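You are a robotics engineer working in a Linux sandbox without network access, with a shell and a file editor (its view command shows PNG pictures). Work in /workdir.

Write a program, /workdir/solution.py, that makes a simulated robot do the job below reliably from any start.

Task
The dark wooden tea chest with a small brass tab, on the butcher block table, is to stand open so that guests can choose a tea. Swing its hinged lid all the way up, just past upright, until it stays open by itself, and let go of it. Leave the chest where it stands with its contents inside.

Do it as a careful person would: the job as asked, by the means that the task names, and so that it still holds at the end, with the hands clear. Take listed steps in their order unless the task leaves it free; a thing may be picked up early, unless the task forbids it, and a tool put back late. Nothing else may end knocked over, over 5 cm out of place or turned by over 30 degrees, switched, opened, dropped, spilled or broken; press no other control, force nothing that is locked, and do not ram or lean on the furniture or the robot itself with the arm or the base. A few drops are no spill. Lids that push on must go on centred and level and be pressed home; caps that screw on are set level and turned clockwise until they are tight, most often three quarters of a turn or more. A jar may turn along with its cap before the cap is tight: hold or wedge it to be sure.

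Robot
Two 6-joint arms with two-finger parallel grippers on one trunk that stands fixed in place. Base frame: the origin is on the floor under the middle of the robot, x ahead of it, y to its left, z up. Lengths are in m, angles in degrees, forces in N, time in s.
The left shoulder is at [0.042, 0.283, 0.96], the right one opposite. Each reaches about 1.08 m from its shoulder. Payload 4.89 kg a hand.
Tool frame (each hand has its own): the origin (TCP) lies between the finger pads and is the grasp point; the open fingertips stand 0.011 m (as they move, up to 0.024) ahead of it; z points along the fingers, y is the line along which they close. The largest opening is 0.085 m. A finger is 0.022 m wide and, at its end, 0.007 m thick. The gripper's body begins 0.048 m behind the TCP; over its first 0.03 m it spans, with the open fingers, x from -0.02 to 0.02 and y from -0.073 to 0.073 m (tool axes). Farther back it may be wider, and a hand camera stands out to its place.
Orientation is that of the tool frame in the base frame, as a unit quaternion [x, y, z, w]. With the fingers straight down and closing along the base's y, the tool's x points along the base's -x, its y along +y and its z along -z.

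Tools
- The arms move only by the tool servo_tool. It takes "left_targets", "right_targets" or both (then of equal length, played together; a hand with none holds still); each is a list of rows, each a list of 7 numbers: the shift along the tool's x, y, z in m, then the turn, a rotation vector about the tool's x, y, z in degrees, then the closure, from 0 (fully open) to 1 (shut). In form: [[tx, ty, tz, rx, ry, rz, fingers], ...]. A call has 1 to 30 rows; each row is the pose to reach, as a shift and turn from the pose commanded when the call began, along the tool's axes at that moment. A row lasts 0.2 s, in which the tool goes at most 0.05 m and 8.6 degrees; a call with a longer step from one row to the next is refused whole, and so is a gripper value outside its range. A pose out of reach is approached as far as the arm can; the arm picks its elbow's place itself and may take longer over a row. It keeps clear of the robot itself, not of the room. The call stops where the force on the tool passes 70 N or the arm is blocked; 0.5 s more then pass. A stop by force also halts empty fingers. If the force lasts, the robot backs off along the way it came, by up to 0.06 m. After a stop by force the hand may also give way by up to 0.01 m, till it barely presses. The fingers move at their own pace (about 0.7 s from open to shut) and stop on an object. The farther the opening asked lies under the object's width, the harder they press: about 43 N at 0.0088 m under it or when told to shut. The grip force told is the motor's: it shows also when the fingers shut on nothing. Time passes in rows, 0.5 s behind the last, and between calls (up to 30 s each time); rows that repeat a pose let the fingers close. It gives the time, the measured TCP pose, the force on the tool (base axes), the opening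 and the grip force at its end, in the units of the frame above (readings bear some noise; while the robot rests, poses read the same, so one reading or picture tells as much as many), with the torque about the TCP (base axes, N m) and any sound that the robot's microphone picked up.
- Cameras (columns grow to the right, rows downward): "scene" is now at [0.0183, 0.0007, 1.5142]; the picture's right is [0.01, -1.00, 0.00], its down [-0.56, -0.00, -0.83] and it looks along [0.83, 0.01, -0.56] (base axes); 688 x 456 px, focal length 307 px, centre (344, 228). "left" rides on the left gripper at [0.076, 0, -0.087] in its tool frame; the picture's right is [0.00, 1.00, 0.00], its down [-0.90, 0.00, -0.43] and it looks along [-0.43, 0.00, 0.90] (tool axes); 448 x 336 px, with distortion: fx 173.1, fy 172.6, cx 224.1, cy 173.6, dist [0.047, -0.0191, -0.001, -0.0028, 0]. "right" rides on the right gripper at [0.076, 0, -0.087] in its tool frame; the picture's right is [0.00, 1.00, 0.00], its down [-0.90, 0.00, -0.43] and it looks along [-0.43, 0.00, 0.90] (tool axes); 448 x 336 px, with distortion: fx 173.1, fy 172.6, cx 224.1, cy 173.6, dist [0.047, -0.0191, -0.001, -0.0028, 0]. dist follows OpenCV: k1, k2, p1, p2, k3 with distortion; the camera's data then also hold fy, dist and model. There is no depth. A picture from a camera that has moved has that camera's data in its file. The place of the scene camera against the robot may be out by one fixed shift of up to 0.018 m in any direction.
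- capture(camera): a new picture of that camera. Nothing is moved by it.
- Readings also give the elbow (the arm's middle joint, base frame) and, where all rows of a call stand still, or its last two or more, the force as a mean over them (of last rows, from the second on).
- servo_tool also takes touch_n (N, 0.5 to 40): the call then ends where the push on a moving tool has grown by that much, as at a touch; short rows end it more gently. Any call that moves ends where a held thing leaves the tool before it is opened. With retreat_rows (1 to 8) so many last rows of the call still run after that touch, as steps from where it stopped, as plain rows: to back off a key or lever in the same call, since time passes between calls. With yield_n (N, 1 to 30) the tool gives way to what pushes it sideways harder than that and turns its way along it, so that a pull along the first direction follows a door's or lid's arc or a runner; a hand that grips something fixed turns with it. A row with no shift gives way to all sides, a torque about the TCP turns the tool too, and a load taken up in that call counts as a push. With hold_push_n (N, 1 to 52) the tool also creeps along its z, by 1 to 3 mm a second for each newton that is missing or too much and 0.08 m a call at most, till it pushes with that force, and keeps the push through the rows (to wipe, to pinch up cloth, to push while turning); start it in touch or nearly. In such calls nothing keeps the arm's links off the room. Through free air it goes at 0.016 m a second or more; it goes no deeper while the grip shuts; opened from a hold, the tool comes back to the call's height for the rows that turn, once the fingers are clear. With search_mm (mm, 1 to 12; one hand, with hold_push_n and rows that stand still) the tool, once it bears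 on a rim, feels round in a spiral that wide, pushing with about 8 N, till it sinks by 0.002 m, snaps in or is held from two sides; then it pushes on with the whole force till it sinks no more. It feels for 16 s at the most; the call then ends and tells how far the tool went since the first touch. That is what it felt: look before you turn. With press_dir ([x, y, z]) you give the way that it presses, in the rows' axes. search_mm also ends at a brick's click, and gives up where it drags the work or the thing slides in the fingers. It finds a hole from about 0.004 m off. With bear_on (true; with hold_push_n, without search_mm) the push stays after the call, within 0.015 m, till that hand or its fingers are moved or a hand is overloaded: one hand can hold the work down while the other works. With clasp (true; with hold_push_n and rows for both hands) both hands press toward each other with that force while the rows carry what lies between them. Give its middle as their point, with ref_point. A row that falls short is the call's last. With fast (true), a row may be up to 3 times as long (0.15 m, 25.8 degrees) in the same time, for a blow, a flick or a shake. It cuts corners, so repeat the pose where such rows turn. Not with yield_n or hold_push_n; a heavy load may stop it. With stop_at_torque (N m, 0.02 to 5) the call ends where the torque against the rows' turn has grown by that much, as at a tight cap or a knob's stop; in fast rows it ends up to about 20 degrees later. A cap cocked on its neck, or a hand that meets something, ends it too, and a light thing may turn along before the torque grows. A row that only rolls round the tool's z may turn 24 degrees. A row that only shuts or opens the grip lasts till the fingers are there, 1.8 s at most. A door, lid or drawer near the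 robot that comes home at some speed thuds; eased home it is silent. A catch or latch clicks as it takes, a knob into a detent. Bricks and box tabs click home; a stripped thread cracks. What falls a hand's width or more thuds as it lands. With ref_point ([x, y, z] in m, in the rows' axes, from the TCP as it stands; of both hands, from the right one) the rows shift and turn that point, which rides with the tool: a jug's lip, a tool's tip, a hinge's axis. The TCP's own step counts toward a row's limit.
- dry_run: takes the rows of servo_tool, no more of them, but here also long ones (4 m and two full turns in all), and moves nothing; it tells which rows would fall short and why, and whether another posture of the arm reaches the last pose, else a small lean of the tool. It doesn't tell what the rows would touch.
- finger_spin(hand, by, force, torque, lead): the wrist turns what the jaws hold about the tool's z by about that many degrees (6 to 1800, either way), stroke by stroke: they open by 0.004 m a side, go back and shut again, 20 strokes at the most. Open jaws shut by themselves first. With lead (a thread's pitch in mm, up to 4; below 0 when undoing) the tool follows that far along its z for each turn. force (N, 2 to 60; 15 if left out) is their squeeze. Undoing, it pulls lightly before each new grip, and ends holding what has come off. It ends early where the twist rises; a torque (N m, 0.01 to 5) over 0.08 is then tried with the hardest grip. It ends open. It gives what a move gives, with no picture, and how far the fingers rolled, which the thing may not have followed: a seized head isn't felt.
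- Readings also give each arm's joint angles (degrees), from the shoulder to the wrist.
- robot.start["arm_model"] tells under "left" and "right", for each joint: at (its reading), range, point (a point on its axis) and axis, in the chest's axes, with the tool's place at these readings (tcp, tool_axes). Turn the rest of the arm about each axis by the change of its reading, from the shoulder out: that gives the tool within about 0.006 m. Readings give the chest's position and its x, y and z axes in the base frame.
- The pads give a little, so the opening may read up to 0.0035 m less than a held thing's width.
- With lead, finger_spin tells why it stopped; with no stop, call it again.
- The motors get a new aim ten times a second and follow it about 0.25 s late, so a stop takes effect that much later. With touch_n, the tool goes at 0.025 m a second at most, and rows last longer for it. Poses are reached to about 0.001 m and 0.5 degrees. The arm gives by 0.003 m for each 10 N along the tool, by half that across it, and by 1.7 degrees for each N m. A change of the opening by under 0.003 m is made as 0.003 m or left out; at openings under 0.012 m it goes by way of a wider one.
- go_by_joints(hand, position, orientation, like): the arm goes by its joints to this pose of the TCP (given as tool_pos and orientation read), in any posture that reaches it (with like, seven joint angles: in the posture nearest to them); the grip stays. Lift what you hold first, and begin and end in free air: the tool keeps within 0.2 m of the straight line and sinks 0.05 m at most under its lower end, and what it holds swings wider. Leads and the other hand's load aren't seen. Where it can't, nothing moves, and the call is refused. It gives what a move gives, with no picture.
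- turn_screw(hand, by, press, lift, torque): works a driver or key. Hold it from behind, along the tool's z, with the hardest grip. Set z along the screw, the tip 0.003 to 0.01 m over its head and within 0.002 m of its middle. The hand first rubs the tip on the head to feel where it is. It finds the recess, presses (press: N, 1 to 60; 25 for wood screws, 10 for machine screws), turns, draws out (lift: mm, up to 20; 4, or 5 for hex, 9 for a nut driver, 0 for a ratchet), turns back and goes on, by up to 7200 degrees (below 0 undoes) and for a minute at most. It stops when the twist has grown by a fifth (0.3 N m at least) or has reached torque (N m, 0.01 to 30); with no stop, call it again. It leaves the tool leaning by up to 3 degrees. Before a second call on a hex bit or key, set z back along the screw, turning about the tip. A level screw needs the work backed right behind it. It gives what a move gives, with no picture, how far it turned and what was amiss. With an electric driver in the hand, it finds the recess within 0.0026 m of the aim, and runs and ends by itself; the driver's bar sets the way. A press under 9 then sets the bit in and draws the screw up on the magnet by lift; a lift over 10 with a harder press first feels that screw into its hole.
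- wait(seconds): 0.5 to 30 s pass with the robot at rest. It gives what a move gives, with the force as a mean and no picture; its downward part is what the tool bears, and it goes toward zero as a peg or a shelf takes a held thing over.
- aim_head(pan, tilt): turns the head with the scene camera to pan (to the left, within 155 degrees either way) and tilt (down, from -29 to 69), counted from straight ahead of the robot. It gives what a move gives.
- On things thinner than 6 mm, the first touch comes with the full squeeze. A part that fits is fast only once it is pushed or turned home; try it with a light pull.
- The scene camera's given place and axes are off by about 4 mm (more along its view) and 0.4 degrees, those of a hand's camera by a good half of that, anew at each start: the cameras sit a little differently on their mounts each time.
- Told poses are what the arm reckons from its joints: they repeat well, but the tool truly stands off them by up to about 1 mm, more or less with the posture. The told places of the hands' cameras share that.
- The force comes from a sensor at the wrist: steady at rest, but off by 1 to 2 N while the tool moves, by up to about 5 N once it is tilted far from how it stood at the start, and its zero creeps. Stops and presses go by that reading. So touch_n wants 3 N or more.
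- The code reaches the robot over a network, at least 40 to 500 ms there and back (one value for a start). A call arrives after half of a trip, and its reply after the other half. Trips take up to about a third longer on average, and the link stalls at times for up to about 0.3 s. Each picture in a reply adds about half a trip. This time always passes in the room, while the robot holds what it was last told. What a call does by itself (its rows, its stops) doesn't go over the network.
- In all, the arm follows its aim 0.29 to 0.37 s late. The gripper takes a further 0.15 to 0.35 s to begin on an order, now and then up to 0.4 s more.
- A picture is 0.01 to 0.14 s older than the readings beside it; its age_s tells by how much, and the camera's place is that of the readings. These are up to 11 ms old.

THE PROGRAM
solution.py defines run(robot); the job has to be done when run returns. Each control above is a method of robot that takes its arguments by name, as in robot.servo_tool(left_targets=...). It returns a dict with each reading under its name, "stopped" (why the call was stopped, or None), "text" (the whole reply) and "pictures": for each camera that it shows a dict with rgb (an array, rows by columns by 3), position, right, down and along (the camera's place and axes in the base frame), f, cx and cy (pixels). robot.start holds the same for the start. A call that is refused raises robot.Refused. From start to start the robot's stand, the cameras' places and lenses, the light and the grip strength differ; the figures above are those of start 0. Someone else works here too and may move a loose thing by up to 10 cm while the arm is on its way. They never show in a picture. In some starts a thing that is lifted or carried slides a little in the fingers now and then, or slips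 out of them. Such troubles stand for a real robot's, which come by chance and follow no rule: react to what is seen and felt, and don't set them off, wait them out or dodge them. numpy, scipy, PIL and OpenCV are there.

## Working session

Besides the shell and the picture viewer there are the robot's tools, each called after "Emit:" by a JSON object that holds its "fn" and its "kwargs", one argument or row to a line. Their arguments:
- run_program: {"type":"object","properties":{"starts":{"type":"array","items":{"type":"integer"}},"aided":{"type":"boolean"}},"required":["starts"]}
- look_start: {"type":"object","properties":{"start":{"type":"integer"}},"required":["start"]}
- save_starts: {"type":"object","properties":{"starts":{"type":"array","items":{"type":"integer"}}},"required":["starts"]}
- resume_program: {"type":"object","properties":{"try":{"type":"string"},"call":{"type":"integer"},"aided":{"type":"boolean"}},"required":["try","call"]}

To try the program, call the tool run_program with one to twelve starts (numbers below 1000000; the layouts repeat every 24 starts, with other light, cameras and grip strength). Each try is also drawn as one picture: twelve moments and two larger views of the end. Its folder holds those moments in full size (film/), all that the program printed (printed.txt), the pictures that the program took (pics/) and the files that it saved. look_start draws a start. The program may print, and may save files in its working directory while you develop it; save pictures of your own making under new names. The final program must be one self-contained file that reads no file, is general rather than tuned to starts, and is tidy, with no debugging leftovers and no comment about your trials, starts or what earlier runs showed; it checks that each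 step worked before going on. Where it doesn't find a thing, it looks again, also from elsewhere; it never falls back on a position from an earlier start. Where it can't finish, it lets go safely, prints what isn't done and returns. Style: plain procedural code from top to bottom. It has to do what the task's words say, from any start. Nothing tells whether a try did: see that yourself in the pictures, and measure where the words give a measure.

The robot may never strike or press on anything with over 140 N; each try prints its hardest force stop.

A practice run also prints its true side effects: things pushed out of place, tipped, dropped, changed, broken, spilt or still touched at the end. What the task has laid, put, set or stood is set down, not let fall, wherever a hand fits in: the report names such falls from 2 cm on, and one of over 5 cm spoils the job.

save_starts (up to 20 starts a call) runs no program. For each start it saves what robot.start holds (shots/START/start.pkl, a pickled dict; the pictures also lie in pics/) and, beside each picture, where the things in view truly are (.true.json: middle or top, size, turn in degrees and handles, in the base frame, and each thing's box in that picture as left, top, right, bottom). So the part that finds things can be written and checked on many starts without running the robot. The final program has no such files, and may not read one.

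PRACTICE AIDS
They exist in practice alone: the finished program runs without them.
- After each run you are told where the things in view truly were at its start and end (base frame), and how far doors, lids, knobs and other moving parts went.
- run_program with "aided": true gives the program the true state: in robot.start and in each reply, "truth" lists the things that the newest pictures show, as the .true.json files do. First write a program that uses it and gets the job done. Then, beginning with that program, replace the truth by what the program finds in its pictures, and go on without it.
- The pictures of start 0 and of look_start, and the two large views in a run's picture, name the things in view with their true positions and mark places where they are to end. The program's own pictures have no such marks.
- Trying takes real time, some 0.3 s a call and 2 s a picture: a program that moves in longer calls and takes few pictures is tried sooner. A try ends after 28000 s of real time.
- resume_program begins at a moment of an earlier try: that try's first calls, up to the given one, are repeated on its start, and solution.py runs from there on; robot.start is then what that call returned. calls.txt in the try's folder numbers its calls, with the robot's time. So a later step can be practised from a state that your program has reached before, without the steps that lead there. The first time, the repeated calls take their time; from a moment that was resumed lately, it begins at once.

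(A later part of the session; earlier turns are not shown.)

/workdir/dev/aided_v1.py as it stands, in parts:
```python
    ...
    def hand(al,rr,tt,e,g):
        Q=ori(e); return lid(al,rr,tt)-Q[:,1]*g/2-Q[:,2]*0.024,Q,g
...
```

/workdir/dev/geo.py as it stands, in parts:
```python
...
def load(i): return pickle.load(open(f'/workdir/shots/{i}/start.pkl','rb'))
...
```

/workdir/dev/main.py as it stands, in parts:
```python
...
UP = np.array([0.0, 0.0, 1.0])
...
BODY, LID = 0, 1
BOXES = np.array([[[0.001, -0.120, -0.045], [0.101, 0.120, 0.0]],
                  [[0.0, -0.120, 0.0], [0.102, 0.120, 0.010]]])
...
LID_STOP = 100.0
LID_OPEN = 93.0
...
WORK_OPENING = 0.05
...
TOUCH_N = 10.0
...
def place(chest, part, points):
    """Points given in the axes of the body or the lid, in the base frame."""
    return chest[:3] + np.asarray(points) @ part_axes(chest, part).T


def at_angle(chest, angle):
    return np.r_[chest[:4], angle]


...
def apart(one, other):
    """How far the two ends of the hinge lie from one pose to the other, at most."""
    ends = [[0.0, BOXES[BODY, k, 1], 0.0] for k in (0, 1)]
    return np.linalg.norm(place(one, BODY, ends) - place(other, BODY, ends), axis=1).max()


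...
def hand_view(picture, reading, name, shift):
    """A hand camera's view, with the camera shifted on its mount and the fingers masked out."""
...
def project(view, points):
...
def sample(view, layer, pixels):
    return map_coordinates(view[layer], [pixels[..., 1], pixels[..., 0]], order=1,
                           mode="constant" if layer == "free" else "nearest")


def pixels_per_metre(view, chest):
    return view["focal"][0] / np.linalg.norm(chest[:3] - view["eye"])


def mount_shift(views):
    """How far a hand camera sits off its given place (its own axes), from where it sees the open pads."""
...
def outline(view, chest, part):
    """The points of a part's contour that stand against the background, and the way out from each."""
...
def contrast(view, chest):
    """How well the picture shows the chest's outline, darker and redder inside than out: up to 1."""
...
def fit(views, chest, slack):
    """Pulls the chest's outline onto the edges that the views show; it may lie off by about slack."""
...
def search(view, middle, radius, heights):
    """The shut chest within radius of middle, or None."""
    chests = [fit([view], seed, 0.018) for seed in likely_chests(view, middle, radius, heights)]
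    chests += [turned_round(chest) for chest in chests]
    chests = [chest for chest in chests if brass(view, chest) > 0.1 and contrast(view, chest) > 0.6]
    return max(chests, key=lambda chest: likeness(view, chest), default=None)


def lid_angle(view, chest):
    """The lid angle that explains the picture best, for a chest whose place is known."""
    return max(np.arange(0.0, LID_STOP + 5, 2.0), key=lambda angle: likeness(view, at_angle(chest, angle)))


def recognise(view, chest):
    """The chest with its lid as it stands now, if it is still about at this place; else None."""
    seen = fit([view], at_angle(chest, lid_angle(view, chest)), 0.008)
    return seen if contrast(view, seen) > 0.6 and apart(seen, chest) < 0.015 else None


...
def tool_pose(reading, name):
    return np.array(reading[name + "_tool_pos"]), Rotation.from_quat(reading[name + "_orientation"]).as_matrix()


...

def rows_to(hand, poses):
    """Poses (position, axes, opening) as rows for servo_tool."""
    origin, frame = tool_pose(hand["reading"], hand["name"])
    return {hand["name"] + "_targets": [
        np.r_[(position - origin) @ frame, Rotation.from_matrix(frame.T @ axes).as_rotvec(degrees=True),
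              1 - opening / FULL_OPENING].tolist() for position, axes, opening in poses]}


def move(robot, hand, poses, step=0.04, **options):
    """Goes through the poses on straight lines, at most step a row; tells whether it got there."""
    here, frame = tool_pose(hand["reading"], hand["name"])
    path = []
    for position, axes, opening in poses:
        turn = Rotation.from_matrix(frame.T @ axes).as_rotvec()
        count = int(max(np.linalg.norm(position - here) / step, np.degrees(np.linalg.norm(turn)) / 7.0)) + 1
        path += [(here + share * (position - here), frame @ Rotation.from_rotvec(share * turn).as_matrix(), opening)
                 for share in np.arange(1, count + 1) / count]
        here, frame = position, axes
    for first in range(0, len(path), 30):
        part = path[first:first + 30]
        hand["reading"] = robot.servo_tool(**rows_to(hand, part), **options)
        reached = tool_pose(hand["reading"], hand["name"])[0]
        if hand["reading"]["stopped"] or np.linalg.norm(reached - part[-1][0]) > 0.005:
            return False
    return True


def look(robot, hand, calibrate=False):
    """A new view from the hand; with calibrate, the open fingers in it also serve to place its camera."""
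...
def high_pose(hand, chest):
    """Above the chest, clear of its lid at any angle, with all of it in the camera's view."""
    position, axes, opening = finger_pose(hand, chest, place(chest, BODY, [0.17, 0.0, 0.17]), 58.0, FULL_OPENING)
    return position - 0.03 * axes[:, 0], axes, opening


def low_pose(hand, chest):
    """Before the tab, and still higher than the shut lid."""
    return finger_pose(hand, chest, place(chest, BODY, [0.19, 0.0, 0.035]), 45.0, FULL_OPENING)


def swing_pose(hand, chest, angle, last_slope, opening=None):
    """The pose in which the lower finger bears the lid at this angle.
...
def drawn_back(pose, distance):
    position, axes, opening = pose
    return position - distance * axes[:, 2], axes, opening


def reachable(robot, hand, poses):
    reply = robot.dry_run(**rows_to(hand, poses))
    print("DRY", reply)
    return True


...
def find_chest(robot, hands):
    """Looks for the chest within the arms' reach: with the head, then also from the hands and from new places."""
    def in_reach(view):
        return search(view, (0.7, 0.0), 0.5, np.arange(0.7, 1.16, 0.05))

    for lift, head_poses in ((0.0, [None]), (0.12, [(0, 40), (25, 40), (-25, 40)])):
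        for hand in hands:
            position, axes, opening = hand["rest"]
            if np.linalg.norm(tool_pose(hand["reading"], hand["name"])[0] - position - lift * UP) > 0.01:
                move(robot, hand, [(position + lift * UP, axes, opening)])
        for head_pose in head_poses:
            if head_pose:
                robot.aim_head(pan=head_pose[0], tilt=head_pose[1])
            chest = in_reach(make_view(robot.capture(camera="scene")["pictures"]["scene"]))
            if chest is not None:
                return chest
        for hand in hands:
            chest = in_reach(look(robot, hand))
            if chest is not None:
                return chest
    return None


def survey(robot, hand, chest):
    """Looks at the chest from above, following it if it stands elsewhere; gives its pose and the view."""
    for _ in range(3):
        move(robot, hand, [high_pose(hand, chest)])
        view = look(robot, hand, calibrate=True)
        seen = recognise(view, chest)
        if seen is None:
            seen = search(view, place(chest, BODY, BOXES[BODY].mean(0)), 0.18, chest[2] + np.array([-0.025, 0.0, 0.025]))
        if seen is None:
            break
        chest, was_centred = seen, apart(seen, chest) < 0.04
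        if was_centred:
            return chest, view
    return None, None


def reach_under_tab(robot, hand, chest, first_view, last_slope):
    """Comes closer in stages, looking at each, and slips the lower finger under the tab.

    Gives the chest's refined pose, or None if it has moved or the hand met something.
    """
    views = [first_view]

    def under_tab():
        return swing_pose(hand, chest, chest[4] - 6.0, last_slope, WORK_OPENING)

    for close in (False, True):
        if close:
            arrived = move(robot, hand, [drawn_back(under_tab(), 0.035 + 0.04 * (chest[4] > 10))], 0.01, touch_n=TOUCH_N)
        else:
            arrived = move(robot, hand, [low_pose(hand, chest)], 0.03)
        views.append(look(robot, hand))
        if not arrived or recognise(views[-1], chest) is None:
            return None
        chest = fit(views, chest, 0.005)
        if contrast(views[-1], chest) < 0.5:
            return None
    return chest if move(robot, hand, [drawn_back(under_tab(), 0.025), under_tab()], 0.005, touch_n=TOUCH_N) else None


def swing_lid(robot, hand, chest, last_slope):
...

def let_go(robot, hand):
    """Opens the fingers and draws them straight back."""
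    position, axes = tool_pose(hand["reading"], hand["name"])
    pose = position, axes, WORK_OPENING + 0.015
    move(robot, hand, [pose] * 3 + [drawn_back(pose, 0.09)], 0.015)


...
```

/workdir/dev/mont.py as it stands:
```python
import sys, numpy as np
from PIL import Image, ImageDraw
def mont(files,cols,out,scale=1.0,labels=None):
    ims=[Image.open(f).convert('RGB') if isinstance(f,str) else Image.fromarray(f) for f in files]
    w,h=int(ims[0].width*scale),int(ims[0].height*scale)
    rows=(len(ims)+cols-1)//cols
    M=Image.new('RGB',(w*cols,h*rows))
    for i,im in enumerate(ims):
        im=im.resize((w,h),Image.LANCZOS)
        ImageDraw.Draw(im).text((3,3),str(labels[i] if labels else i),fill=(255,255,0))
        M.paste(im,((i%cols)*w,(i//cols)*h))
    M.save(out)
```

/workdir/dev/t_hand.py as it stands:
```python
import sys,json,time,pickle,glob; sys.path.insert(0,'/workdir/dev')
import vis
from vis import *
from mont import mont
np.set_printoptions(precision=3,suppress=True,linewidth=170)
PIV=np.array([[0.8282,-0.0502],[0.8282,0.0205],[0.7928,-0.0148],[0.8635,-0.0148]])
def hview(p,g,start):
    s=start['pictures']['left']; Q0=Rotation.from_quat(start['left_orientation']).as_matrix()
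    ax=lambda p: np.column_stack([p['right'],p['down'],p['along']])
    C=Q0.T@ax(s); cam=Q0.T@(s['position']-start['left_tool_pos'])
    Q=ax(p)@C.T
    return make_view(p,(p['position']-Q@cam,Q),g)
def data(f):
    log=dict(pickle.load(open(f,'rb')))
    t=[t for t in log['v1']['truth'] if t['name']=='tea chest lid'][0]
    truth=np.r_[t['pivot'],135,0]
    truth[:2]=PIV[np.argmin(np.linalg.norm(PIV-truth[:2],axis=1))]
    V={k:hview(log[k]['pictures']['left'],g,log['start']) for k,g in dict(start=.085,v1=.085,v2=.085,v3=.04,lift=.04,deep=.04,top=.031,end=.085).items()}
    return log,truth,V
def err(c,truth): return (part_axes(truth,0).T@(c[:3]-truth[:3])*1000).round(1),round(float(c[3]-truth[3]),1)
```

```bash
cd /workdir && cp dev/main.py dev/main_v1.py && python - <<'EOF'
s=open('dev/main.py').read()

s=s.replace('''        part = path[first:first + 30]
        hand["reading"] = robot.servo_tool(**rows_to(hand, part), **options)
        reached = tool_pose(hand["reading"], hand["name"])[0]
        if hand["reading"]["stopped"] or np.linalg.norm(reached - part[-1][0]) > 0.005:
            return False
''','''        part = path[first:first + 30]
        try:
            hand["reading"] = robot.servo_tool(**rows_to(hand, part), **options)
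        except robot.Refused:
            return False
        if hand["reading"]["stopped"] or distance_to(hand, part[-1][0]) > 0.005:
            return False
''')

s=s.replace('''def rows_to(hand, poses):''','''def distance_to(hand, position):
    return np.linalg.norm(tool_pose(hand["reading"], hand["name"])[0] - position)


def rows_to(hand, poses):''')

s=s.replace('''    reply = robot.dry_run(**rows_to(hand, poses))
    print("DRY", reply)
    return True
''','''    return "every row is in reach" in robot.dry_run(**rows_to(hand, poses))["text"]
''')

s=s.replace('''            if np.linalg.norm(tool_pose(hand["reading"], hand["name"])[0] - position - lift * UP) > 0.01:
''','''            if distance_to(hand, position + lift * UP) > 0.01:
''')

a=s.index('def survey('); b=s.index('def let_go(')
s=s[:a]+'''def survey(robot, hand, chest):
    """Looks at the chest from above, following it if it stands elsewhere; gives its pose and the view."""
    for _ in range(3):
        move(robot, hand, [high_pose(hand, chest)])
        view = look(robot, hand, calibrate=True)
        middle, heights = place(chest, BODY, BOXES[BODY].mean(0)), chest[2] + np.array([-0.025, 0.0, 0.025])
        sightings = [seen for seen in (recognise(view, chest), search(view, middle, 0.18, heights)) if seen is not None]
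        if not sightings:
            break
        expected, chest = chest, max(sightings, key=lambda seen: contrast(view, seen))
        if apart(chest, expected) < 0.04:
            return chest, view
    return None, None


def measure(robot, hand, chest, views):
    """Adds a view from here and fits the chest to all the views; None if it is no longer in its place."""
    views.append(look(robot, hand))
    if recognise(views[-1], chest) is None:
        return None
    chest = fit(views, chest, 0.005)
    return chest if contrast(views[-1], chest) > 0.6 else None


def reach_under_tab(robot, hand, chest, first_view, last_slope):
    """Comes closer in stages, looking at each, and slips the lower finger under the tab.

    Gives the chest's refined pose, or None if it has moved or the hand met something.
    """
    views = [first_view]
    if not move(robot, hand, [low_pose(hand, chest)], 0.03):
        return None
    chest = measure(robot, hand, chest, views)
    if chest is None or not move(robot, hand, [entry_pose(hand, chest, last_slope, 0.035)], 0.01, touch_n=TOUCH_N):
        return None
    chest = measure(robot, hand, chest, views)
    if chest is None:
        return None
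    way_in = [entry_pose(hand, chest, last_slope, gap) for gap in (0.025, 0.0)]
    return chest if move(robot, hand, way_in, 0.005, touch_n=TOUCH_N) else None


def follow_arc(robot, hand, chest, last_slope, first, last, step):
    """Moves the finger along the lid's arc from one angle to another; gives the angle that it got to."""
    angles = np.linspace(first, last, int(abs(last - first) / 3) + 2)
    poses = [swing_pose(hand, chest, angle, last_slope) for angle in angles]
    if move(robot, hand, poses, step, touch_n=TOUCH_N):
        return last
    return angles[np.argmin([distance_to(hand, position) for position, _, _ in poses])]


def swing_lid(robot, hand, chest, last_slope):
    """Carries the lid up to its stop, checking that it rides on the finger; lowers it again if it is held up."""
    angle = chest[4]
    for goal, step in ((30.0, 0.007), (75.0, 0.007), (LID_STOP - 1.0, 0.003)):
        if angle >= goal:
            continue
        angle = follow_arc(robot, hand, chest, last_slope, angle, goal, step)
        if angle >= LID_OPEN:
            return
        seen = recognise(look(robot, hand), chest)
        if seen is not None and seen[4] < angle - 12:
            return
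        if seen is None or angle < goal:
            follow_arc(robot, hand, chest, last_slope, angle, chest[4], 0.007)
            return


'''+s[b:]

s=s.replace('''def reachable(robot, hand, poses):''','''def entry_pose(hand, chest, last_slope, gap):
    """With the lower finger a little under the tab, but drawn back by gap."""
    return drawn_back(swing_pose(hand, chest, chest[4] - 6.0, last_slope, WORK_OPENING), gap)


def reachable(robot, hand, poses):''')
open('dev/main.py','w').write(s)
EOF
cat > dev/t4.py <<'EOF'
import sys,glob,pickle,time; sys.path.insert(0,'/workdir/dev')
from main import *
np.set_printoptions(precision=4,suppress=True,linewidth=170)
for f in sys.argv[1:]:
    log=pickle.load(open(f+'/log.pkl','rb'))
    L=[l for l in log if l[2]=='left']
    s=mount_shift([hand_view(*l,np.zeros(3)) for l in L[:2]])
    V=[hand_view(*l,s) for l in L]
    c=search(V[1],(0.8,0.02),0.18,0.954+np.array([-.025,0,.025]))
    c=fit(V[1:4],c,0.005); print(f,c)
    for v in V[1:]:
        a=lid_angle(v,c); r=fit([v],at_angle(c,a),0.008)
        print('   ',a,round(contrast(v,at_angle(c,a)),2),r,round(contrast(v,r),2),round(apart(r,c)*1000,1))
EOF
python dev/t4.py runs/006_start4; python dev/t3.py | cut -c1-200
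```

```text
runs/006_start4 [  0.8287   0.0207   0.9516 134.7904   0.    ]
    0.0 0.84 [  0.8282   0.0208   0.9499 134.4153   0.    ] 0.8 2.1
    0.0 0.97 [  0.8287   0.0207   0.9513 134.6328   0.    ] 0.97 0.4
    2.0 0.98 [  0.8289   0.0202   0.9515 134.8432   1.0078] 0.98 0.6
    32.0 0.77 [  0.8306   0.018    0.95   134.2231  29.1976] 0.82 4.8
    74.0 0.87 [  0.8295   0.021    0.954  134.644   72.6013] 0.88 2.6
    96.0 0.86 [  0.8302   0.0189   0.9509 134.3338  97.4164] 0.95 3.4
/workdir/runs/005_start1/log.pkl [[0.0, -1.25, 3.2500000000000004], [0.0, -1.25, 3.5], [0.0, -1.5, 3.5]] 0.261444091796875
   (array([-1.9,  0.6, -4.1]), -0.2) 0.75 0.3
   (array([-2.8, -0.1, -3. ]), 0.2) [0.8, 0.96, 0.98]
      v1 0.0 1.1 1.1 ((array([-2. ,  0.5, -4.2]), -0.1), 0.0, 0.76)
      v2 2.0 1.26 1.26 ((array([-2.8, -0.1, -3.2]), 0.2), 0.4, 0.96)
      v3 0.0 1.28 1.28 ((array([-2.9, -0.4, -3.2]), 0.5), 0.0, 0.98)
      lift 16.0 1.19 0.8 ((array([-2.4, -0.2, -3.2]), 0.0), 14.7, 0.89)
      deep 28.0 0.91 0.7 ((array([ 1.4, -0.5, -0.7]), 0.2), 25.1, 0.69)
      top 96.0 0.68 0.33 None
      end 98.0 1.05 0.45 ((array([-3.7,  0.3, -5. ]), 0.2), 98.6, 0.91)
/workdir/runs/005_start14/log.pkl [[1.75, 2.0, -3.5], [2.0, 1.75, -3.2500000000000004], [2.0, 1.75, -3.2500000000000004]] 0.22360658645629883
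   (array([-0.9,  2. , -4.9]), -0.4) 0.7 0.3
   (array([-2.3,  1.6, -4.3]), 0.0) [0.78, 0.95, 0.97]
      v1 0.0 1.08 1.08 ((array([-1. ,  1.9, -4.9]), -0.3), 0.0, 0.7)
      v2 0.0 1.25 1.25 ((array([-2.3,  1.9, -4.3]), -0.2), 0.0, 0.95)
      v3 0.0 1.27 1.27 ((array([-1.6,  0.3, -4.2]), 0.7), 0.0, 0.97)
      lift 18.0 1.07 0.72 ((array([ 1.4,  0. , -1.7]), -1.2), 16.7, 0.87)
      deep 28.0 0.77 0.57 ((array([ 3.6,  0.1, -0.6]), -0.1), 25.2, 0.65)
      top 96.0 0.72 0.26 ((array([-0.9,  1.6, -5.2]), 0.3), 99.4, 0.68)
      end 96.0 0.93 0.36 ((array([-2.5,  1.5, -6. ]), -0.1), 99.0, 0.87)
/workdir/runs/005_start18/log.pkl [[-0.5, -1.5, -0.75], [-0.5, -1.5, -1.0], [-0.5, -1.5, -1.0]] 0.22733354568481445
   (array([-1.7, -3.2, -3. ]), 0.2) 0.83 0.3
   (array([-2.3, -2.8, -1.1]), 0.3) [0.86, 0.97, 0.98]
      v1 0.0 1.16 1.16 ((array([-1.3, -3.1, -2.9]), -0.0), 0.0, 0.81)
      v2 0.0 1.27 1.27 ((array([-2.7, -2.8, -1.4]), 0.1), 0.0, 0.97)
      v3 0.0 1.28 1.28 ((array([-2. , -2.9, -0.8]), 0.3), 0.0, 0.98)
      lift 16.0 1.25 0.79 ((array([-2.2, -2.8, -1.1]), -0.1), 14.5, 0.97)
      deep 28.0 1.14 0.73 ((array([-2.8, -2.5, -2.1]), -0.1), 25.8, 0.94)
      top 96.0 0.83 0.35 ((array([-1.3, -2.4, -3.2]), 0.3), 99.9, 0.76)
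      end 98.0 1.02 0.41 ((array([-2.8, -2.7, -3.9]), 0.2), 99.2, 0.91)
/workdir/runs/005_start2/log.pkl [[-1.5, -1.0, -2.2500000000000004], [-1.5, -0.75, -2.2500000000000004], [-1.5, -0.75, -2.2500000000000004]] 0.25182580947875977
   (array([-1.1, -0.1, -3. ]), -0.0) 0.82 0.3
   (array([-2.4, -0.6, -2. ]), 0.2) [0.87, 0.97, 0.99]
      v1 0.0 1.17 1.17 ((array([-1.2, -0.1, -3. ]), -0.0), 0.0, 0.83)
      v2 0.0 1.27 1.27 ((array([-2.5, -0.5, -2.5]), 0.2), 0.0, 0.97)
      v3 0.0 1.29 1.29 ((array([-3. , -0.8, -1.7]), 0.4), 0.0, 0.99)
      lift 18.0 1.2 0.76 ((array([-2.7, -0.7, -2.2]), -0.1), 15.0, 0.95)
      deep 28.0 1.01 0.75 ((array([-2.9, -0.2, -3. ]), 0.2), 26.1, 0.88)
      top 98.0 0.81 0.35 ((array([-1.1,  0.2, -3.9]), 0.2), 100.8, 0.68)
      end 98.0 1.07 0.44 ((array([-8.1, -0.3, -3.1]), 0.1), 95.0, 0.92)
/workdir/runs/005_start20/log.pkl [[-2.5, 3.0, 8.0], [-2.5, 3.0, 7.5], [1.0, 0.5, -2.5]] 0.27030515670776367
   (array([-0.2, -0.3, -3.1]), -0.3) 0.72 0.3
   (array([-0.6, -0.7, -1.3]), 0.1) [0.78, 0.96, 0.97]
      v1 0.0 1.08 1.08 ((array([ -4.2,  -5.2, -10.2]), -0.2), 0.0, 0.65)
      v2 0.0 1.26 1.26 ((array([-0.7, -0.6, -1.5]), -0.1), 0.0, 0.96)
      v3 0.0 1.27 1.27 ((array([-0.3, -1. , -1. ]), 0.1), 0.0, 0.97)
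      lift 16.0 1.04 0.75 ((array([-0.1, -1.2, -1.1]), -0.2), 14.7, 0.76)
      deep 28.0 0.77 0.61 None
      top 98.0 0.53 0.19 None
      end 98.0 1.07 0.39 ((array([-0.9, -0.3, -3.5]), 0.0), 99.4, 0.88)
/workdir/runs/005_start3/log.pkl [[1.0, -3.0, -0.75], [1.0, -2.75, -0.75], [1.0, -2.75, -0.75]] 0.25458216667175293
   (array([-2.3, -0.8, -3.3]), -0.1) 0.77 0.3
   (array([-2.9, -0.9, -1.3]), 0.3) [0.81, 0.97, 0.98]
      v1 0.0 1.11 1.11 ((array([-2.4, -0.9, -3.2]), 0.1), 0.0, 0.78)
      v2 0.0 1.27 1.27 ((array([-3. , -0.9, -1.5]), 0.2), 0.0, 0.97)
      v3 0.0 1.28 1.28 ((array([-2.7, -0.9, -1. ]), 0.4), 0.0, 0.98)
      lift 16.0 1.21 0.77 ((array([-2.8, -0.8, -1.1]), 0.2), 13.9, 0.95)
      deep 28.0 0.88 0.66 ((array([-4.8,  0.4, -2.8]), 0.1), 25.0, 0.88)
      top 98.0 0.88 0.61 ((array([-2.7,  0.1, -3.4]), 0.3), 100.0, 0.75)
      end 98.0 1.08 0.54 ((array([-6.8, -0.5, -2.4]), 0.2), 96.8, 0.96)
```

```bash
cd /workdir && cat > dev/draw.py <<'EOF'
import sys; sys.path.insert(0,'/workdir/dev')
from main import *
def overlay(rgb,view,chest,scale=2):
    im=cv2.resize(rgb,None,fx=scale,fy=scale,interpolation=cv2.INTER_CUBIC).copy()
    if chest is None: return im
    gap = max(0.003, 1.5 / pixels_per_metre(view, chest))
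    for part in (BODY,LID):
        points,outward=outline(view,chest,part)
        px=project(view,place(chest,part,points))
        inner, outer = (project(view, place(chest, part, points + way * outward)) for way in (-gap, gap))
        st=np.tanh((sample(view, "pale", outer) - sample(view, "pale", inner)) / 0.3); fr=sample(view, "free", inner) * sample(view, "free", outer)
        for p,s,f in zip(px,st,fr):
            col=(0,0,255) if f<0.5 else ((0,255,0) if s>0.6 else (255,255,0) if s>0.2 else (255,0,0))
            cv2.circle(im,tuple(np.round((p+0.5)*scale-0.5).astype(int).tolist()),1,col,-1)
    return im
EOF
cat > dev/t5.py <<'EOF'
import sys,glob,pickle,time,json; sys.path.insert(0,'/workdir/dev')
import t_hand
from draw import *
from mont import mont
ims=[]
for f in ['/workdir/runs/005_start20/log.pkl']:
    log,truth,V=t_hand.data(f)
    def hv(k,shift):
        p,Q=V[k]['tool']; rd={'left_tool_pos':p,'left_orientation':Rotation.from_matrix(Q).as_quat(),'left_opening':V[k]['opening']}
        return hand_view(log[k]['pictures']['left'],rd,'left',shift)
    s=mount_shift([hv(k,np.zeros(3)) for k in ['start','v1']])
    W={k:hv(k,s) for k in V}
    c=search(W['v1'],truth[:2],0.18,0.954+np.array([-.025,0,.025]))
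    c=fit([W[k] for k in ['v1','v2','v3']],c,0.005)
    for k,a in [('v1',0),('deep',25),('top',100),('end',100)]:
        ims.append(overlay(log[k]['pictures']['left']['rgb'],W[k],at_angle(c,a)))
mont(ims,2,'/workdir/dev/m1.png')
EOF
python dev/t5.py
```

```text
(no output)
```

View /workdir/dev/m1.png

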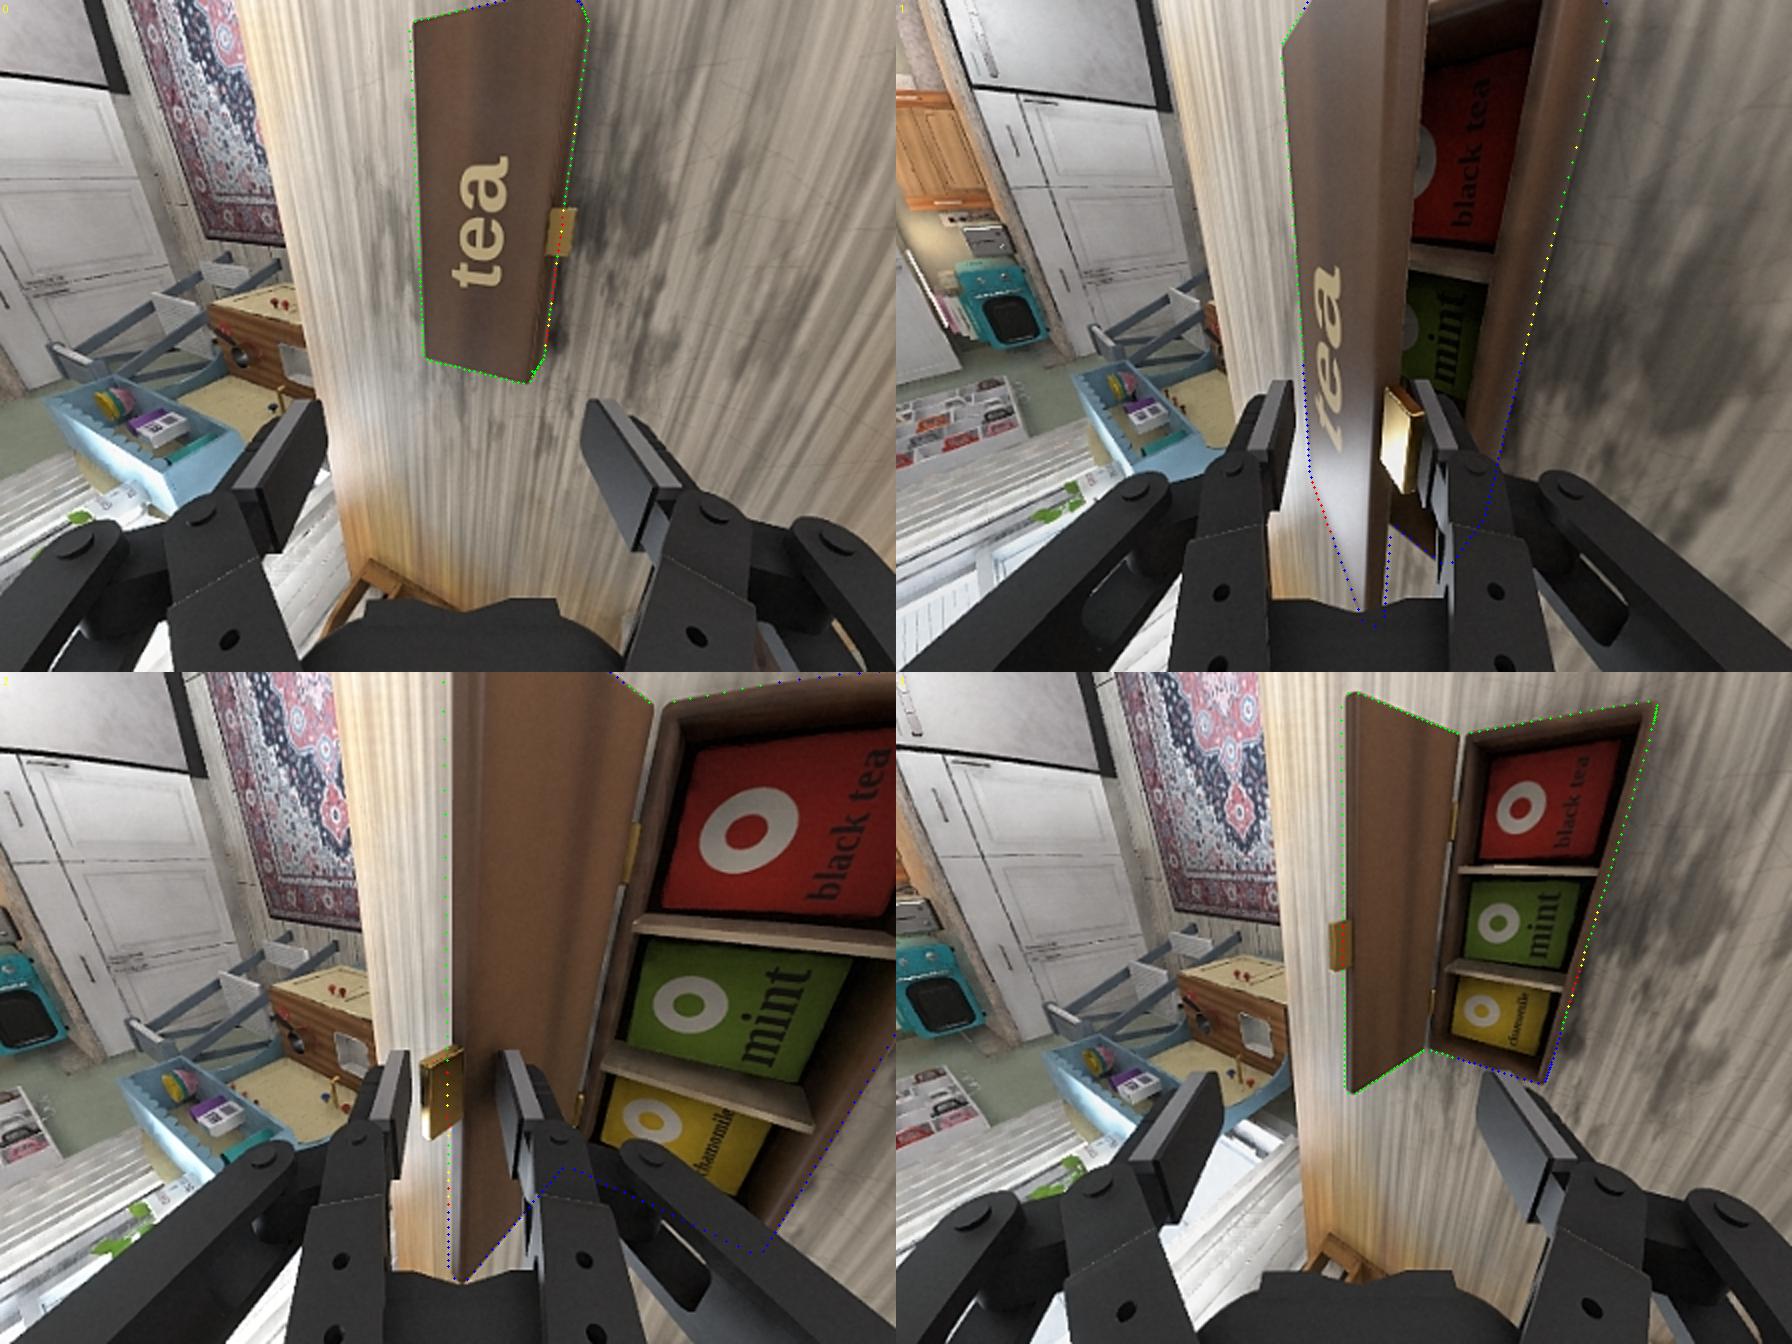

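```bash
cd /workdir && python - <<'EOF'
s=open('dev/main.py').read()
s=s.replace('''        if angle >= LID_OPEN:
            return
        seen = recognise(look(robot, hand), chest)
        if seen is not None and seen[4] < angle - 12:
            return
        if seen is None or angle < goal:
''','''        if angle >= LID_OPEN or lid_angle(look(robot, hand), chest) < angle - 12:
            return
        if angle < goal:
''')
open('dev/main.py','w').write(s)
EOF
cat dev/main.py dev/tail.py > solution.py && python -c "import solution"
```

```text
(no output)
```

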